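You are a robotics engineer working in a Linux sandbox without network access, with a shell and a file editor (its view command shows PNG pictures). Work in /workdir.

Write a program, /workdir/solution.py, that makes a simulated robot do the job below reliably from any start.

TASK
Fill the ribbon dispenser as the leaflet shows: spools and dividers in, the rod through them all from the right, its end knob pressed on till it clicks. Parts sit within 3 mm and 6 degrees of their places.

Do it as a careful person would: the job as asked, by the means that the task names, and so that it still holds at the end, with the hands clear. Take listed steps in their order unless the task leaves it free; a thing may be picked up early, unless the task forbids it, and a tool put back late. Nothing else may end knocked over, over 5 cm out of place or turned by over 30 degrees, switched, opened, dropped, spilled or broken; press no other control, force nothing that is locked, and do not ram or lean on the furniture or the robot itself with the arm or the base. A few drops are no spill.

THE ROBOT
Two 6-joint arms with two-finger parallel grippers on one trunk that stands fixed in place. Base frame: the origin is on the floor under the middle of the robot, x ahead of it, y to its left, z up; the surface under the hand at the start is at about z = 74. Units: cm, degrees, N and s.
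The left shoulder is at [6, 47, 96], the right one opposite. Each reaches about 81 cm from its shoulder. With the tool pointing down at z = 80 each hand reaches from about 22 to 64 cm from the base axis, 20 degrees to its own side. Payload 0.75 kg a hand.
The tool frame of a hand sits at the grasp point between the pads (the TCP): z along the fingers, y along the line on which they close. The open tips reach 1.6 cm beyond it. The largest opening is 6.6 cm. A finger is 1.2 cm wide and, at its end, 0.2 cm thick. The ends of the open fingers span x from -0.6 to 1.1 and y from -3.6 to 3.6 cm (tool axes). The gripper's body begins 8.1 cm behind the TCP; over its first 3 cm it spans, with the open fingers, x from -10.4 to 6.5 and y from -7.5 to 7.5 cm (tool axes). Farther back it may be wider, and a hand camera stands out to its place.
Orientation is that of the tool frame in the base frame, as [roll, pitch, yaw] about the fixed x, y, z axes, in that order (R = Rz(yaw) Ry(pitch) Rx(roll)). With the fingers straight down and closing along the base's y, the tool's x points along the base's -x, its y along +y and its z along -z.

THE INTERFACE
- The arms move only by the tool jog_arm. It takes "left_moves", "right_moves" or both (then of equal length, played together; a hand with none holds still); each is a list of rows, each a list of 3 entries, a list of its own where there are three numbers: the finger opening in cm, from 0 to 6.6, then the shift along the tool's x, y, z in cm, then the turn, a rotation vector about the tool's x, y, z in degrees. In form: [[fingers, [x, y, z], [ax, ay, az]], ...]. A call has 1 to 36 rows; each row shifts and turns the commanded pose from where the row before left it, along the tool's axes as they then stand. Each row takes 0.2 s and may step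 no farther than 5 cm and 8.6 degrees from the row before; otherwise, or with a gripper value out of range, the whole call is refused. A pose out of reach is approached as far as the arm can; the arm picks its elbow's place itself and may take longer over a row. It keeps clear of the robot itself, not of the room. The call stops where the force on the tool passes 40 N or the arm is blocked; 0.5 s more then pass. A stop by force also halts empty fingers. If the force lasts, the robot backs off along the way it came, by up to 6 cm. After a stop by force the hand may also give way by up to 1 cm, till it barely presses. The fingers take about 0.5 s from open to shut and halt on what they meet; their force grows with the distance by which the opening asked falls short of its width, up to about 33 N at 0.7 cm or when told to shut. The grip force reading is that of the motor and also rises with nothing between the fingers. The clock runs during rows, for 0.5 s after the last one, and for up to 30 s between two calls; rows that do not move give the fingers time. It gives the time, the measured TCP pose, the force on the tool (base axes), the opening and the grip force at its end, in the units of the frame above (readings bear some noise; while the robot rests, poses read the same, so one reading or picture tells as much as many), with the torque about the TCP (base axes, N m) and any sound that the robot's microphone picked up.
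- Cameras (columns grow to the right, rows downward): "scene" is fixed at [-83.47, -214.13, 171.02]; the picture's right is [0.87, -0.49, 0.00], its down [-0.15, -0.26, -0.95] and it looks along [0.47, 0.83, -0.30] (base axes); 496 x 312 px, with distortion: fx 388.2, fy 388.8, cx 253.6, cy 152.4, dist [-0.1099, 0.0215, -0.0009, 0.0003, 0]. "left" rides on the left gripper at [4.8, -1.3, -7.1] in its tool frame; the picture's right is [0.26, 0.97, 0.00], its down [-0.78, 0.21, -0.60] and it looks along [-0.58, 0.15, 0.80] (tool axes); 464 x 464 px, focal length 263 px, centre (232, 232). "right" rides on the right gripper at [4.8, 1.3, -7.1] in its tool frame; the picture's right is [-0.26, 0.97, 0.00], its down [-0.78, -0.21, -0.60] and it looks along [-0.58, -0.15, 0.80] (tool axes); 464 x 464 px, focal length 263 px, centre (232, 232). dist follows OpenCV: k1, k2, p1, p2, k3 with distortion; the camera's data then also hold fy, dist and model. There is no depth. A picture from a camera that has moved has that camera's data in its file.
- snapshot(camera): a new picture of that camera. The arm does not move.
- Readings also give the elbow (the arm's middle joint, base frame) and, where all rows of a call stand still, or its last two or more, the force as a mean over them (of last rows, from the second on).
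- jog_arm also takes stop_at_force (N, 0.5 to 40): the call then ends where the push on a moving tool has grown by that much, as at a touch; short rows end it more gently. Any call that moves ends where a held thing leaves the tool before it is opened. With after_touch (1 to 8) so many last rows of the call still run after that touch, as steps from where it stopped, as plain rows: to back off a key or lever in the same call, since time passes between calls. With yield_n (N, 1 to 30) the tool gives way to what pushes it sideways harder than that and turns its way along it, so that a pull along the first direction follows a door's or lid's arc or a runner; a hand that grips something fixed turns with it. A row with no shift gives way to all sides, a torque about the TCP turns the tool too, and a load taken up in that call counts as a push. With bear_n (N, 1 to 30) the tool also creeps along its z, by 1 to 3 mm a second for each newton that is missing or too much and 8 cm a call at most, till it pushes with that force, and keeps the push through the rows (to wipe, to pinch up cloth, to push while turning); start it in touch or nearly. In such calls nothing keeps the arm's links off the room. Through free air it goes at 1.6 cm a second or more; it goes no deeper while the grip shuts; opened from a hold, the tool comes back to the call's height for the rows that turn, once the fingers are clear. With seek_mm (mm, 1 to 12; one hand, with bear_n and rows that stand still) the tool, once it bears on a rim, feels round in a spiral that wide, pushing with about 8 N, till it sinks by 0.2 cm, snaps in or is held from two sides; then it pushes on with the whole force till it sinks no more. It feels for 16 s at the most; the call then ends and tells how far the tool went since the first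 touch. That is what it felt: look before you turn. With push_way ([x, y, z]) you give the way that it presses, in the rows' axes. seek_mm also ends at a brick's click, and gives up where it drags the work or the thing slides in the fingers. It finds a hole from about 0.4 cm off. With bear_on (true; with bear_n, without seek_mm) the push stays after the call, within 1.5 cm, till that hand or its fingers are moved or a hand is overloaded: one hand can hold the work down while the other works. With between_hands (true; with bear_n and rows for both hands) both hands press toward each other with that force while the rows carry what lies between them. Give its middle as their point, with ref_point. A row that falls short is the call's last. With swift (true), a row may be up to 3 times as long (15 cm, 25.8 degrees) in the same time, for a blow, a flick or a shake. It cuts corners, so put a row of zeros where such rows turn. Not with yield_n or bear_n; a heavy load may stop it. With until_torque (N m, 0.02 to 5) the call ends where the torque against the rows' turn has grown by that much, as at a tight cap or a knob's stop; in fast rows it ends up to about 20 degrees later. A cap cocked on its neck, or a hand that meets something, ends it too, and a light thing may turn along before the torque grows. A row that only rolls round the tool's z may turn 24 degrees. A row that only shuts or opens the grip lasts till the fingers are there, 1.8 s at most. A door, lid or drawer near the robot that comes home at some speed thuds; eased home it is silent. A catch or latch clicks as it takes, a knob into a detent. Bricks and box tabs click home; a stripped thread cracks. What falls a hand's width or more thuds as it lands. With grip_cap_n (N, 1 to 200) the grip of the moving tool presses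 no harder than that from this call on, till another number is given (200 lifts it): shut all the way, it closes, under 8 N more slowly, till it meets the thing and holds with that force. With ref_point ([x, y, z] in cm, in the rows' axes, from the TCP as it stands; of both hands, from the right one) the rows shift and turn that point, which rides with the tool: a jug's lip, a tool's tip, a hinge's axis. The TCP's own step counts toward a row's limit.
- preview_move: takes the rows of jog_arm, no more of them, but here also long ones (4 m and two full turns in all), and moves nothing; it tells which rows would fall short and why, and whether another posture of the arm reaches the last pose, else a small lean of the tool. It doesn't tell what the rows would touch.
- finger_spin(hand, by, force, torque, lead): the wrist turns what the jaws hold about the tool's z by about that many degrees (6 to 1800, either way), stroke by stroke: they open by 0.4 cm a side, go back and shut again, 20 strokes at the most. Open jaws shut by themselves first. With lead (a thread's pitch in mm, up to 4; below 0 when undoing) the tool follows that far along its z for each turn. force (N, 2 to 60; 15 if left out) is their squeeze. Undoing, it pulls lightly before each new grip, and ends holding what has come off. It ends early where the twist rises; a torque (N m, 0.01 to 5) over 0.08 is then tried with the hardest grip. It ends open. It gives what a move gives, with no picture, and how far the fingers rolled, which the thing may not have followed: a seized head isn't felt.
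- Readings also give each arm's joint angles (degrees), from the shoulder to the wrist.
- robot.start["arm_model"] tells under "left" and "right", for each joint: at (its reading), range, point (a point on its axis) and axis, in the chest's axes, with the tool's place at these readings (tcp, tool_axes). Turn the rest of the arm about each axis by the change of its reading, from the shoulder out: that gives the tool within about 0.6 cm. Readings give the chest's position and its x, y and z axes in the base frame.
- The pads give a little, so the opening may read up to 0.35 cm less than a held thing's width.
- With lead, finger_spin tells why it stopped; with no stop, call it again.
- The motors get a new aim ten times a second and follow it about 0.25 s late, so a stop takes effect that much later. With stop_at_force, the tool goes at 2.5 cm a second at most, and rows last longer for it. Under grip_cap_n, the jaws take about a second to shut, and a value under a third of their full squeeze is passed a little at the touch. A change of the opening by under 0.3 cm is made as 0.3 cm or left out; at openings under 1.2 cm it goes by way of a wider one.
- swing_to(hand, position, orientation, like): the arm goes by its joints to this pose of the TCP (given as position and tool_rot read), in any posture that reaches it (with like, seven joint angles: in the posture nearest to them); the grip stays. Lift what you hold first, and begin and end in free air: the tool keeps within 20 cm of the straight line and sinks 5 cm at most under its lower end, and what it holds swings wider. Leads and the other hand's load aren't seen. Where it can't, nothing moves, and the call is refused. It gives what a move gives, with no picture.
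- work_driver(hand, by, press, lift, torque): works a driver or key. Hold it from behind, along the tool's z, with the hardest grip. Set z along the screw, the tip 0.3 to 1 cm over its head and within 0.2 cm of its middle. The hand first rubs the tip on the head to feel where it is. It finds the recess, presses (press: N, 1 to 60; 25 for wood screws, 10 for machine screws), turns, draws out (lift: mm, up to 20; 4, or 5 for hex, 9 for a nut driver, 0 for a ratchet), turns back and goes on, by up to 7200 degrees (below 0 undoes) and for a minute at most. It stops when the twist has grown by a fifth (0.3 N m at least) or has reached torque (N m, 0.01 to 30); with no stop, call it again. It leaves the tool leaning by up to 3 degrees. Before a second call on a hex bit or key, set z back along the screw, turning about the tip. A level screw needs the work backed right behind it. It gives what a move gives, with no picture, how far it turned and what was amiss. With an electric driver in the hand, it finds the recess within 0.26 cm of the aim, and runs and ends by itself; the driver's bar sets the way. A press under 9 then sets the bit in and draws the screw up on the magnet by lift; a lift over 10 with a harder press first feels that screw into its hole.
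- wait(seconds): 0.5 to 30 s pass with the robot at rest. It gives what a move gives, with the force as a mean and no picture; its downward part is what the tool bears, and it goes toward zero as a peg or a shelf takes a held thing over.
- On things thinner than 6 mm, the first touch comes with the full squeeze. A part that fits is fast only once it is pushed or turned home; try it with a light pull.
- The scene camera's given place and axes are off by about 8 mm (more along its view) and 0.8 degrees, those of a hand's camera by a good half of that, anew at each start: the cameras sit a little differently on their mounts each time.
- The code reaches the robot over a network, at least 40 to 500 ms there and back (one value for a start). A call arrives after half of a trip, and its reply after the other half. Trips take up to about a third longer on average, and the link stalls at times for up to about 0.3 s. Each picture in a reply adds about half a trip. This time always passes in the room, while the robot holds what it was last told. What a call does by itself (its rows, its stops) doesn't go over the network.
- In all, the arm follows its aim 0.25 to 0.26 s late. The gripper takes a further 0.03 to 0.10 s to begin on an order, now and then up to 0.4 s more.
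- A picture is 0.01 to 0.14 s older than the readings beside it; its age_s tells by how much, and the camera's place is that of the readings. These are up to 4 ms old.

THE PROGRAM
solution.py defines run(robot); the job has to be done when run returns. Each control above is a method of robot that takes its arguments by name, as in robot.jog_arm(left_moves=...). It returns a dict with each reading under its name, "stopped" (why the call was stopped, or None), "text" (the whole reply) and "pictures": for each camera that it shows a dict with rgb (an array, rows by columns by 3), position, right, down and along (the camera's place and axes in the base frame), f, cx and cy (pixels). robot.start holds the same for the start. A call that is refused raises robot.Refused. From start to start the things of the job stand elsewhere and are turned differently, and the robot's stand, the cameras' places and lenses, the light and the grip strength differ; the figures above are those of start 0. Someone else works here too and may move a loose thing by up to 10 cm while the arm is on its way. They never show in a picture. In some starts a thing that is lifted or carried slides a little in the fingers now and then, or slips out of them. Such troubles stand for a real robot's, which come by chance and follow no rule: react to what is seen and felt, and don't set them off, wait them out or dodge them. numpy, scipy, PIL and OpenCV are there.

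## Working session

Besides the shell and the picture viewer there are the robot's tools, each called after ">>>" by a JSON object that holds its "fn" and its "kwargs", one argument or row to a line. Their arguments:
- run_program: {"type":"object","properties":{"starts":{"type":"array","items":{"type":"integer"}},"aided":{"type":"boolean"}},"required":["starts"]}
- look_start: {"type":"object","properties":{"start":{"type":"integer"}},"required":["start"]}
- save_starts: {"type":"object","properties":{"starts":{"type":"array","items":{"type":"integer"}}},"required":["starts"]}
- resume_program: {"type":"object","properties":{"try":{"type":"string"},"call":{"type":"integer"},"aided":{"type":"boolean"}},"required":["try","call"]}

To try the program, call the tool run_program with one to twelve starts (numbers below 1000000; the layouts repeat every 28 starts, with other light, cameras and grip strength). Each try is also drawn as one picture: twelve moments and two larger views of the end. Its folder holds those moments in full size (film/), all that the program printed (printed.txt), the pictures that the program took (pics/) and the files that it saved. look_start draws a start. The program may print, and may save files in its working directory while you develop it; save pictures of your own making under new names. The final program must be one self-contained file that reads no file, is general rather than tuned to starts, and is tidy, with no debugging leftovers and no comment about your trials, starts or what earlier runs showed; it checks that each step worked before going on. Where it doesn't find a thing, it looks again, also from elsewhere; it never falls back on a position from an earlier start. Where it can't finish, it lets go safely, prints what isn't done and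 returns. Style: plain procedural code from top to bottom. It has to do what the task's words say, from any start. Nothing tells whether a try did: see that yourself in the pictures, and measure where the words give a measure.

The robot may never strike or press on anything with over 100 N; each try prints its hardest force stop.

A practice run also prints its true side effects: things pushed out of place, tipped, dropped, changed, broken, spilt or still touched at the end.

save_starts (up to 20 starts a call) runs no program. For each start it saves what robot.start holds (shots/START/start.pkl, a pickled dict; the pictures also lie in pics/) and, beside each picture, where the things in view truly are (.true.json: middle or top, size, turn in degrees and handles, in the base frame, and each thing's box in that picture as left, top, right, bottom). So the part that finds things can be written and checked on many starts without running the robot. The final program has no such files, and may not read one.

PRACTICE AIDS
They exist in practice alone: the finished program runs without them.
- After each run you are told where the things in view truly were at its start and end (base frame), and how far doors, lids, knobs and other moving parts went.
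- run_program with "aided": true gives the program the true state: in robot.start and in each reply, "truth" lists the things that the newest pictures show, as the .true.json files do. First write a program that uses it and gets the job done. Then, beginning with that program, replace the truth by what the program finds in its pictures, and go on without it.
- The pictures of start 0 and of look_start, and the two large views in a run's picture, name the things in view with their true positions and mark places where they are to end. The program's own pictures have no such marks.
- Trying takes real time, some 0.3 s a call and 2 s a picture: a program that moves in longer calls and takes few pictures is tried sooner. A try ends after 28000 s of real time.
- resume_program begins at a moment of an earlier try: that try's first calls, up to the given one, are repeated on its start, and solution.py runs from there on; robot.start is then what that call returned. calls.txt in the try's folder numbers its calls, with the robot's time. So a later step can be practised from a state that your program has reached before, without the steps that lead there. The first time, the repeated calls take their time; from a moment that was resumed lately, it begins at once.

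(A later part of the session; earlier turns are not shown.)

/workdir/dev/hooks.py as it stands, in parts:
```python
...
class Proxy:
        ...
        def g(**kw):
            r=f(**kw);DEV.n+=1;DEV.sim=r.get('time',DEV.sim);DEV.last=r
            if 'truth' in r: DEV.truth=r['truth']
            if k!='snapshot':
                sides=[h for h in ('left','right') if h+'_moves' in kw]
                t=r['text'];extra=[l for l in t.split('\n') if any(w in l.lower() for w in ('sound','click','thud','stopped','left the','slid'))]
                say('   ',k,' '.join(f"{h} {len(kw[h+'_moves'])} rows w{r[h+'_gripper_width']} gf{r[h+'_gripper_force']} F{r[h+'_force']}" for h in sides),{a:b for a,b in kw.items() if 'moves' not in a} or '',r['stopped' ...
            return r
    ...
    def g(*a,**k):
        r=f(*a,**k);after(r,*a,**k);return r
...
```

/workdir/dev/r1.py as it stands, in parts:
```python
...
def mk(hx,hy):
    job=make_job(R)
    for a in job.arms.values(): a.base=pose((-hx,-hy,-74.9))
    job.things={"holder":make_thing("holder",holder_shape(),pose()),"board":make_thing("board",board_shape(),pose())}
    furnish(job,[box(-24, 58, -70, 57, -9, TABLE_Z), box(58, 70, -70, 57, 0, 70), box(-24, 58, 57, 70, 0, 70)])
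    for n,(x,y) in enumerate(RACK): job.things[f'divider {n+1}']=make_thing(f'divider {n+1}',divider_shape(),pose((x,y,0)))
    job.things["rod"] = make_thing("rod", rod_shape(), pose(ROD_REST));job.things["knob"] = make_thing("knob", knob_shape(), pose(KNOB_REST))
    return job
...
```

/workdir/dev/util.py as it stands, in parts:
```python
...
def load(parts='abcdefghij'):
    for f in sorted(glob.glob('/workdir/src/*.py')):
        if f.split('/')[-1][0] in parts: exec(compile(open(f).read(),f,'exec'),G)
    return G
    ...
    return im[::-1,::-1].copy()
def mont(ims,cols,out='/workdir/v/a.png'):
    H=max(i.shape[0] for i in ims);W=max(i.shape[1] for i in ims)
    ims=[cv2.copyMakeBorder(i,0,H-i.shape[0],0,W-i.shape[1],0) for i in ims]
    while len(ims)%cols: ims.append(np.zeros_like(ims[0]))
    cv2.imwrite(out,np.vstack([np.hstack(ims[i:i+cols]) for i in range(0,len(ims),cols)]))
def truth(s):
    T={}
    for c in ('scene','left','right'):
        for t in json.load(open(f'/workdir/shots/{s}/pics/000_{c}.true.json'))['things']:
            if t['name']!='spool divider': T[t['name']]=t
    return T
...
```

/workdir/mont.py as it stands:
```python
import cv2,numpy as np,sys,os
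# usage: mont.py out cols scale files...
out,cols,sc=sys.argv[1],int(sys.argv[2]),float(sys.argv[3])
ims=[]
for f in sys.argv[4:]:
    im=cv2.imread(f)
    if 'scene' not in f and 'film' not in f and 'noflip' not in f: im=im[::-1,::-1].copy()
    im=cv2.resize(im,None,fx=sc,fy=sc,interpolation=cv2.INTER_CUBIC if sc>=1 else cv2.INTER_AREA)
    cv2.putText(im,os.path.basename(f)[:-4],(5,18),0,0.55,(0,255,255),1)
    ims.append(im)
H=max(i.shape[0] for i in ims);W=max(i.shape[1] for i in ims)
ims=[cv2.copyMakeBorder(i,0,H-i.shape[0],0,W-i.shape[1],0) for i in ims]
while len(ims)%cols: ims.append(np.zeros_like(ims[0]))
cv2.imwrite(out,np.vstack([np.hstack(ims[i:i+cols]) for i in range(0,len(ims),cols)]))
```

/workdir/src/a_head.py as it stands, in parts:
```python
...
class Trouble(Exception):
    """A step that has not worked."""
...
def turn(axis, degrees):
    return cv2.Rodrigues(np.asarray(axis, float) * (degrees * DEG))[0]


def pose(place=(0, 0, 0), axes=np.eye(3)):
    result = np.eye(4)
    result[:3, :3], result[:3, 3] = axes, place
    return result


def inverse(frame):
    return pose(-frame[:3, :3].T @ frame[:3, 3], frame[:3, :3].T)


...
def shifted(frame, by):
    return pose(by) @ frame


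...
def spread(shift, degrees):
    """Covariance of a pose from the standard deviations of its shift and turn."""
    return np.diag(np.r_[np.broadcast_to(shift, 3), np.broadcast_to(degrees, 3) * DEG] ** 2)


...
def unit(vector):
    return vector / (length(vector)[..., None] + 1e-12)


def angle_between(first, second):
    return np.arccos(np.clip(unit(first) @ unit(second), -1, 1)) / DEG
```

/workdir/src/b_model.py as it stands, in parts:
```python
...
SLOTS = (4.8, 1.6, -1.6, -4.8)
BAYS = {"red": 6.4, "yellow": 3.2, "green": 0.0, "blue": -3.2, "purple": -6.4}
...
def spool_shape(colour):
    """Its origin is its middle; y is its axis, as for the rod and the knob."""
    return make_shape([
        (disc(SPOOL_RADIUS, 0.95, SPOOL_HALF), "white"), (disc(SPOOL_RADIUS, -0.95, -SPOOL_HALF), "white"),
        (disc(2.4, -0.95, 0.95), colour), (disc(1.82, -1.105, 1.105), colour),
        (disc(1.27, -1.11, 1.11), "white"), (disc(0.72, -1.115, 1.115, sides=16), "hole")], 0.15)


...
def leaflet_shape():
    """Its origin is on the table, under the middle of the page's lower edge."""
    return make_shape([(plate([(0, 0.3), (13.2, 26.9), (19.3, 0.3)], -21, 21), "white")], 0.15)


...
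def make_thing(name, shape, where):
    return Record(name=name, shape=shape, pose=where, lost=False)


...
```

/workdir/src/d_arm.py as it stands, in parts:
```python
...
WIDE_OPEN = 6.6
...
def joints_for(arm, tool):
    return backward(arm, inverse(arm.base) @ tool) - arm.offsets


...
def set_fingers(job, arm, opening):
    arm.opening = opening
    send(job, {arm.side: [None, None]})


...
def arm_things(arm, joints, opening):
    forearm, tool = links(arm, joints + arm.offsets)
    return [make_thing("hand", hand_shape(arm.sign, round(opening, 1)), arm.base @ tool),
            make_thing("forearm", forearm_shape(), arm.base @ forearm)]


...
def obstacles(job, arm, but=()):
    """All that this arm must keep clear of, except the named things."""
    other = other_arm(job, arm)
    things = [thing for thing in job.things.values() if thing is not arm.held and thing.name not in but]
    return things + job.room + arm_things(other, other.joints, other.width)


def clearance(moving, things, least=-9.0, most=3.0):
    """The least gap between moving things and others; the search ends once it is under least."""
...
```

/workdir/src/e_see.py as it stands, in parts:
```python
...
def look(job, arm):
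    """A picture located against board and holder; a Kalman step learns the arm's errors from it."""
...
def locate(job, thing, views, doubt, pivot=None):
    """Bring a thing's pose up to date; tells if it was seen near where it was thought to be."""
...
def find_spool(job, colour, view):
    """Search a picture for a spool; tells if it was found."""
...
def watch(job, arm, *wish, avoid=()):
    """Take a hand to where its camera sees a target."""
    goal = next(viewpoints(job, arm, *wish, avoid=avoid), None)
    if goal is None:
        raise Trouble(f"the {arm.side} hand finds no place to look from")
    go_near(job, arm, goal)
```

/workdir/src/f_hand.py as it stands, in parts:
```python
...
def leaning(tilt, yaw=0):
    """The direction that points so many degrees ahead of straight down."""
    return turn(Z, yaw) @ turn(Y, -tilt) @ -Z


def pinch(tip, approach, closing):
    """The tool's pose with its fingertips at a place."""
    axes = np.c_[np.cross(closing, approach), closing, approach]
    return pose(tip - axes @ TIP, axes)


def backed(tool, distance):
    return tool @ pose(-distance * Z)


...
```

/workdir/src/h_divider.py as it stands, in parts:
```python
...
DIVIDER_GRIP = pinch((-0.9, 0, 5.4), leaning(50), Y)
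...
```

View /workdir/runs/010_start0/film.png

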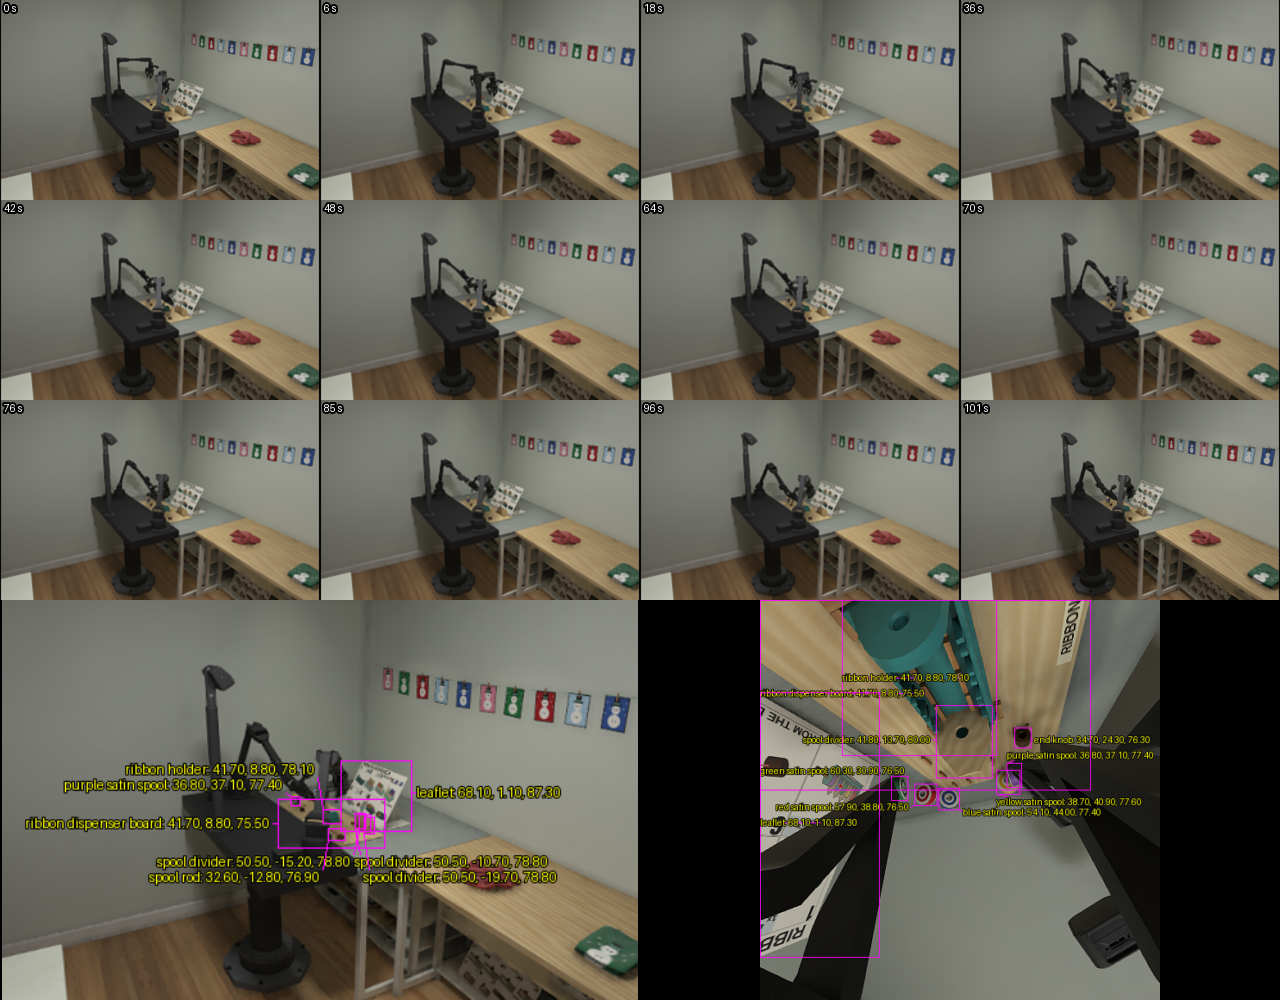

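```bash
cd /workdir && cat > ov.py <<'E'
import cv2,numpy as np,sys,glob
# usage: ov.py run cols scale tag...   (overlay pictures of a dev run -> v/a.png)
d=glob.glob(f'/workdir/runs/{int(sys.argv[1]):03d}_*')[0];cols,sc=int(sys.argv[2]),float(sys.argv[3]);ims=[]
for t in sys.argv[4:]:
    t,*crop=t.split(':')
    im=cv2.imread(sorted(glob.glob(f'{d}/o{t}*.jpg'))[0])
    if crop: x,y,w=map(int,crop[0].split(','));im=cv2.resize(im[y:y+w,x:x+w],(928,928),interpolation=cv2.INTER_CUBIC)
    im=cv2.resize(im,None,fx=sc,fy=sc,interpolation=cv2.INTER_AREA);cv2.putText(im,t,(5,18),0,0.6,(0,255,255),2);ims.append(im)
while len(ims)%cols: ims.append(np.zeros_like(ims[0]))
cv2.imwrite('/workdir/v/a.png',np.vstack([np.hstack(ims[i:i+cols]) for i in range(0,len(ims),cols)]))
E
python3 ov.py 10 2 0.7 029l 037l 056r 057l
```

```text
(no output)
```

View /workdir/v/a.png

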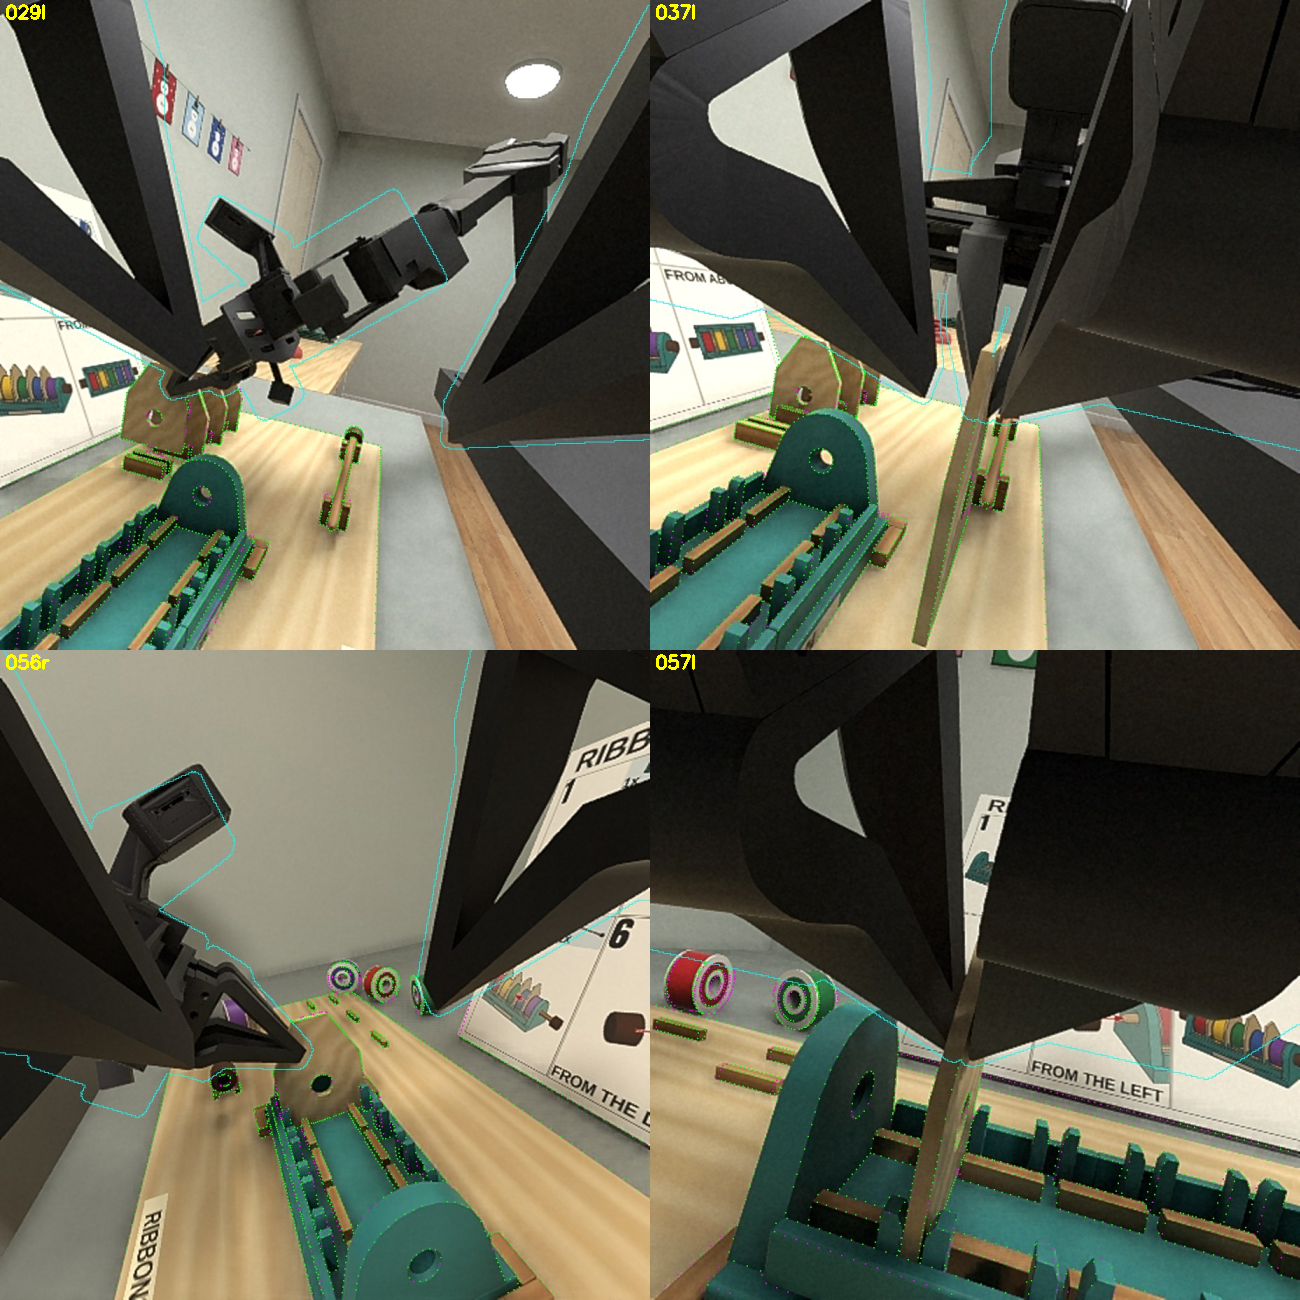

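```bash
cd /workdir && cat > src/i_spool.py <<'E'
# ---------------------------------------------------------------- the spools

FACE_DEPTH = 1.65               # from a spool's middle to the fingertips on its faces
SEARCH_SPOTS = ((6, 26), (18, 16), (0, 36), (20, 34), (-4, 16), (28, 24), (8, 44), (10, 2), (0, -18))


def lies_flat(spool):
    return abs(spool.pose[2, 1]) > 0.7


def seek_spool(job, colour):
    """Look for a spool from one place after another, first where it was last."""
    known = job.things.pop(colour, None)
    for x, y in ([known.pose[:2, 3]] if known else []) + list(SEARCH_SPOTS):
        set_fingers(job, job.left, WIDE_OPEN)
        watch(job, job.left, np.array([x, y, 2]), -15, 10, 33)
        if find_spool(job, colour, look(job, job.left)):
            return job.things[colour]
    raise Trouble(f"the {colour} spool is not to be seen")


def locate_spool(job, spool, views):
    return locate(job, spool, views, spread(0.3, (2, 2, 4)), pose(spool.pose[:3, 3]))


def face_grips(spool):
    """(cost, tool, opening) for pinching the faces of a standing spool."""
    axis = unit(spool.pose[:3, 1] * [1, 1, 0])
    for closing, tilt, opening in product((axis, -axis), range(-60, 61, 10), (3.8, 3.0)):
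        approach = turn(closing, -tilt) @ -Z
        tool = pinch(spool.pose[:3, 3] - FACE_DEPTH * approach, approach, closing)
        yield abs(tilt - 10) / 100 + (3.8 - opening), tool, opening


def rim_grips(spool):
    """(cost, tool, opening) for taking a spool across its rim."""
    middle, axis = spool.pose[:3, 3], unit(spool.pose[:3, 1] * [1, 1, 0])
    if lies_flat(spool):
        ways = [(leaning(tilt, yaw), turn(Z, yaw) @ Y, 0.85, abs(abs(tilt) - 45) / 50)
                for tilt in (-55, -45, -35, 35, 45, 55) for yaw in range(0, 360, 15)]
    else:
        ways = [(turn(np.cross(Z, side), -tilt) @ -Z, np.cross(Z, side), 0.7, abs(tilt) / 100)
                for side in (axis, -axis) for tilt in range(-45, 46, 15)]
    for (approach, closing, depth, cost), opening in product(ways, (WIDE_OPEN, 5.9)):
        yield cost + (WIDE_OPEN - opening), pinch(middle + depth * approach + 0.25 * Z, approach, closing), opening


def grip_cost(job, arm, thing, tool, opening, things):
    """How awkward it is to come in straight to this grip; infinite where that cannot be done."""
    stations = [joints_for(arm, backed(tool, distance)) for distance in (0, 2, 5.5)]
    spare = min(map(reserve, stations + [joints_for(arm, shifted(tool, 4 * Z))]))
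    if spare < 0:
        return np.inf
    room = 1.3
    for joints in stations:
        room = clearance(arm_things(arm, joints, opening), things, 0.2, room)
        if room < 0.2:
            return np.inf
    return 0.5 / room + 4 / (spare + 3) + np.abs(stations[0] - arm.joints).max() / 400


def best_grips(job, arm, thing, grips):
    """The (cost, tool, opening) that can be done, the best first."""
    things = obstacles(job, arm, but=[thing.name])
    rated = [(cost + grip_cost(job, arm, thing, tool, opening, things), tool, opening) for cost, tool, opening in grips]
    return sorted((grip for grip in rated if grip[0] < np.inf), key=lambda grip: grip[0])


def standing_places(job, spool, tool, opening):
    """(cost, tool) for setting a spool, held in this grip, on its rim in a free place."""
    left, hold = job.left, inverse(tool) @ spool.pose
    things = obstacles(job, left, but=[spool.name])
    parts = [thing for thing in things if thing.name not in ("board", "room")]
    axis = hold[:3, 1] * (np.sign(hold[2, 1]) or 1)
    upright = inverse(pose(hold[:3, 3], np.c_[np.cross(axis, np.sign(axis[0]) * np.cross(Y, axis)), axis, np.sign(axis[0]) * np.cross(Y, axis)]))
    return []
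E
cat > dev/r2.py <<'E'
from r1 import *
import util
def setup(s):
    T=truth(s);O=np.array(T['ribbon holder']['centre'])*[1,1,0]+[0,0,74.9]
    job=mk(O[0],O[1])
    for n in range(4): job.things[f'divider {n+1}'].pose=pose((0,SLOTS[n],1.2))
    for c in BAYS:
        t=T.get(c+' satin spool')
        if t is None: continue
        flat=np.diff(t['foot_top_z'])[0]<3
        job.things[c]=make_thing(c,spool_shape(c),pose(t['centre']-O,turn(X,90) if flat else turn(Z,t['yaw']-90)))
    L=T.get('leaflet',dict(centre=[LEAF.get(s,(40,0))[0]+O[0],LEAF.get(s,(40,0))[1]+O[1],0],yaw=-90))
    R=turn(Z,L['yaw']+90);job.things['leaflet']=make_thing('leaflet',leaflet_shape(),pose((L['centre']-O)*[1,1,0]-R@[9.65,0,0]+[0,0,-.9],R))
    job.left.joints=joints_for(job.left,pose((0,0,9))@DIVIDER_GRIP);job.right.joints=joints_for(job.right,pinch((-6,-30,18),-Z,Y))
    return job
LEAF={}
if __name__=='__main__':
  for s in range(28):
    job=setup(s);msg=f'{s:2d}';t0=time.time()
    for c in BAYS:
        if c not in job.things: continue
        sp=job.things[c];g=[] if lies_flat(sp) else best_grips(job,job.left,sp,face_grips(sp));k='face'
        if not g: g=best_grips(job,job.left,sp,rim_grips(sp));k='FLAT' if lies_flat(sp) else 'RIM '
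        msg+=f' | {c[0]} {k} {len(g):3d} '+(f'{g[0][0]:.1f} t{angle_between(g[0][1][:3,2],-Z):2.0f} o{g[0][2]}' if g else '!!!!')
        sp.pose=pose((0,BAYS[c],3.9))
    print(msg,'%.1f'%(time.time()-t0),'L' if 'leaflet' in truth(s) else '')
E
cd dev; python3 r2.py; python3 - <<'E'
import json,glob
for s in (2,4,5,7,18):
    print(s,[(c,[t['name'] for t in json.load(open(f'/workdir/shots/{s}/pics/000_{c}.true.json'))['things'] if 'leaf' in t['name'] or 'green' in t['name']]) for c in ('scene','left','right')])
E
```

```text
 0 | r face  26 0.8 t10 o3.8 | y face  10 1.2 t20 o3.8 | g face  24 0.8 t10 o3.8 | b face  32 0.9 t10 o3.8 | p face  44 0.6 t10 o3.8 0.7 L
 1 | r face  30 0.9 t10 o3.8 | y face  18 0.9 t 0 o3.8 | g face  32 0.7 t10 o3.8 | b FLAT  48 1.6 t45 o6.6 | p face  12 0.8 t10 o3.8 0.9 L
 2 | r FLAT  46 1.6 t45 o6.6 | y face  20 0.9 t10 o3.8 | g face   8 1.1 t20 o3.8 | b FLAT  66 1.6 t45 o6.6 | p face  42 0.7 t10 o3.8 1.0 
 3 | r face  26 0.8 t10 o3.8 | y face  34 0.8 t10 o3.8 | g face  28 0.7 t10 o3.8 | b face  34 0.7 t10 o3.8 | p face  46 0.7 t10 o3.8 0.8 L
 4 | r face   4 1.2 t30 o3.8 | y face  16 0.9 t 0 o3.8 | g face  14 0.8 t10 o3.8 | b face  16 0.8 t10 o3.8 | p face  48 0.7 t10 o3.8 0.4 
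 5 | r face  24 0.7 t10 o3.8 | y face  38 0.7 t10 o3.8 | g face   8 1.1 t40 o3.8 | b FLAT  72 1.6 t45 o6.6 | p face  46 0.6 t10 o3.8 0.8 
 6 | r face  34 0.7 t10 o3.8 | y face  14 0.9 t 0 o3.8 | g face  20 0.7 t10 o3.8 | b face  38 0.6 t10 o3.8 | p face  14 0.9 t10 o3.8 0.6 L
 7 | r face   8 0.8 t10 o3.8 | y face  44 0.7 t10 o3.8 | g face  22 0.7 t10 o3.8 | b FLAT  83 1.5 t45 o6.6 | p face  42 0.7 t10 o3.8 1.1 
 8 | r face  34 0.6 t10 o3.8 | y face  22 0.8 t10 o3.8 | g face  26 1.0 t 0 o3.8 | b face  30 0.9 t 0 o3.8 | p face  44 0.6 t10 o3.8 0.6 
 9 | r face  26 0.8 t10 o3.8 | y face  14 0.9 t 0 o3.8 | g FLAT  34 1.5 t45 o6.6 | b face  46 0.6 t10 o3.8 | p face  42 0.6 t10 o3.8 0.9 
10 | r face  24 0.8 t10 o3.8 | y face  18 0.9 t 0 o3.8 | g face  40 0.6 t10 o3.8 | b FLAT  52 1.5 t45 o6.6 | p face  30 0.8 t10 o3.8 1.0 L
11 | r face  26 0.7 t10 o3.8 | y face  14 0.9 t10 o3.8 | g face  18 0.8 t10 o3.8 | b face   8 1.2 t40 o3.8 | p face  32 0.7 t10 o3.8 0.4 
12 | r face  12 0.8 t10 o3.8 | y face  16 0.9 t 0 o3.8 | g face  12 0.8 t20 o3.8 | b FLAT  34 1.5 t45 o6.6 | p face  12 0.8 t10 o3.8 0.6 L
13 | r face  18 1.0 t30 o3.8 | y face  13 2.8 t40 o3.0 | g face  20 1.0 t20 o3.8 | b face  36 1.2 t10 o3.8 | p face  42 0.8 t10 o3.8 0.7 L
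14 | r face  28 0.8 t10 o3.8 | y face  34 0.6 t10 o3.8 | g face  28 1.0 t 0 o3.8 | b face  34 0.6 t10 o3.8 | p face  40 0.6 t10 o3.8 0.7 L
15 | r face  46 0.6 t10 o3.8 | y face  26 0.8 t 0 o3.8 | g face  30 0.9 t 0 o3.8 | b face  38 0.7 t10 o3.8 | p face  12 0.8 t10 o3.8 0.7 
16 | r face  16 0.8 t10 o3.8 | y face  14 0.9 t 0 o3.8 | g face  30 0.9 t 0 o3.8 | b face  40 0.7 t10 o3.8 | p face  32 0.8 t10 o3.8 0.5 
17 | r face  24 0.7 t10 o3.8 | y face  20 0.8 t10 o3.8 | g face  26 0.8 t10 o3.8 | b face  32 0.7 t10 o3.8 | p face  46 0.6 t10 o3.8 0.7 L
18 | r face  32 0.8 t10 o3.8 | y face  16 2.2 t30 o3.8 | b face  22 0.8 t20 o3.8 | p face  36 0.7 t10 o3.8 0.4 L
19 | r face  18 0.8 t10 o3.8 | y face  12 0.9 t 0 o3.8 | g face  20 0.9 t20 o3.8 | b face  14 0.8 t10 o3.8 | p face  42 0.7 t10 o3.8 0.5 L
20 | r face  40 0.6 t10 o3.8 | y face  24 0.8 t 0 o3.8 | g face  24 0.7 t10 o3.8 | b face  22 0.9 t10 o3.8 | p face  48 0.6 t10 o3.8 0.7 L
21 | r face  10 0.8 t10 o3.8 | y face  20 0.8 t10 o3.8 | g face  20 1.2 t10 o3.8 | b FLAT  54 1.5 t45 o6.6 | p face  44 0.6 t10 o3.8 0.9 
22 | r face  26 0.8 t10 o3.8 | y face   7 1.2 t10 o3.8 | g face  44 0.7 t10 o3.8 | b face  36 0.7 t10 o3.8 | p face  30 0.8 t10 o3.8 0.6 
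23 | r face   8 0.8 t10 o3.8 | y face  22 0.8 t10 o3.8 | g face  10 1.4 t50 o3.8 | b FLAT  54 1.5 t45 o6.6 | p face  38 0.7 t10 o3.8 0.8 
24 | r face  14 0.8 t10 o3.8 | y FLAT  54 1.6 t45 o6.6 | g face  22 0.6 t10 o3.8 | b face  32 0.6 t10 o3.8 | p face  22 0.8 t10 o3.8 0.9 L
25 | r RIM    0 !!!! | y FLAT  64 1.7 t45 o6.6 | g face  32 0.8 t10 o3.8 | b face  40 0.6 t10 o3.8 | p face  42 0.6 t10 o3.8 1.1 L
26 | r FLAT  37 1.6 t45 o6.6 | y face  26 0.8 t 0 o3.8 | g face  12 0.8 t10 o3.8 | b FLAT  76 1.5 t45 o6.6 | p face  48 0.6 t10 o3.8 1.3 L
27 | r face  14 0.8 t10 o3.8 | y FLAT  54 1.6 t45 o6.6 | g face  14 0.9 t10 o3.8 | b face  28 0.7 t10 o3.8 | p face  20 0.9 t 0 o3.8 0.8 L
2 [('scene', ['green satin spool']), ('left', ['green satin spool']), ('right', ['green satin spool'])]
4 [('scene', ['green satin spool']), ('left', ['green satin spool']), ('right', ['green satin spool'])]
5 [('scene', ['green satin spool']), ('left', ['green satin spool']), ('right', ['green satin spool'])]
7 [('scene', ['green satin spool']), ('left', ['green satin spool']), ('right', ['green satin spool'])]
18 [('scene', ['leaflet']), ('left', ['leaflet']), ('right', ['leaflet'])]
```

```bash
cd /workdir && python3 mont.py v/a.png 3 1.0 shots/{25,18,13,4,5,10}/pics/000_left.png; grep -A14 "== 2 " all_truth.txt | tail -3; python3 - <<'E'
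import json
for s in (2,4,25): print(s,[(t['name'],t['centre'],t['yaw']) for c in ('scene','right') for t in json.load(open(f'/workdir/shots/{s}/pics/000_{c}.true.json'))['things'] if 'spool' not in t['name'] or 'red' in t['name']])
E
```

```text
    end knob [39.7, 24.3, 76.3] [2.4, 2.4, 2.0] -90.0 90
    ribbon holder [46.7, 8.8, 78.1] [17.4, 8.0, 6.5] -90.0 0
    ribbon dispenser board [46.7, 8.8, 75.5] [72.0, 26.0, 3.1] -90.0 0Traceback (most recent call last):
  File "<stdin>", line 2, in <module>
KeyError: 'yaw'
```

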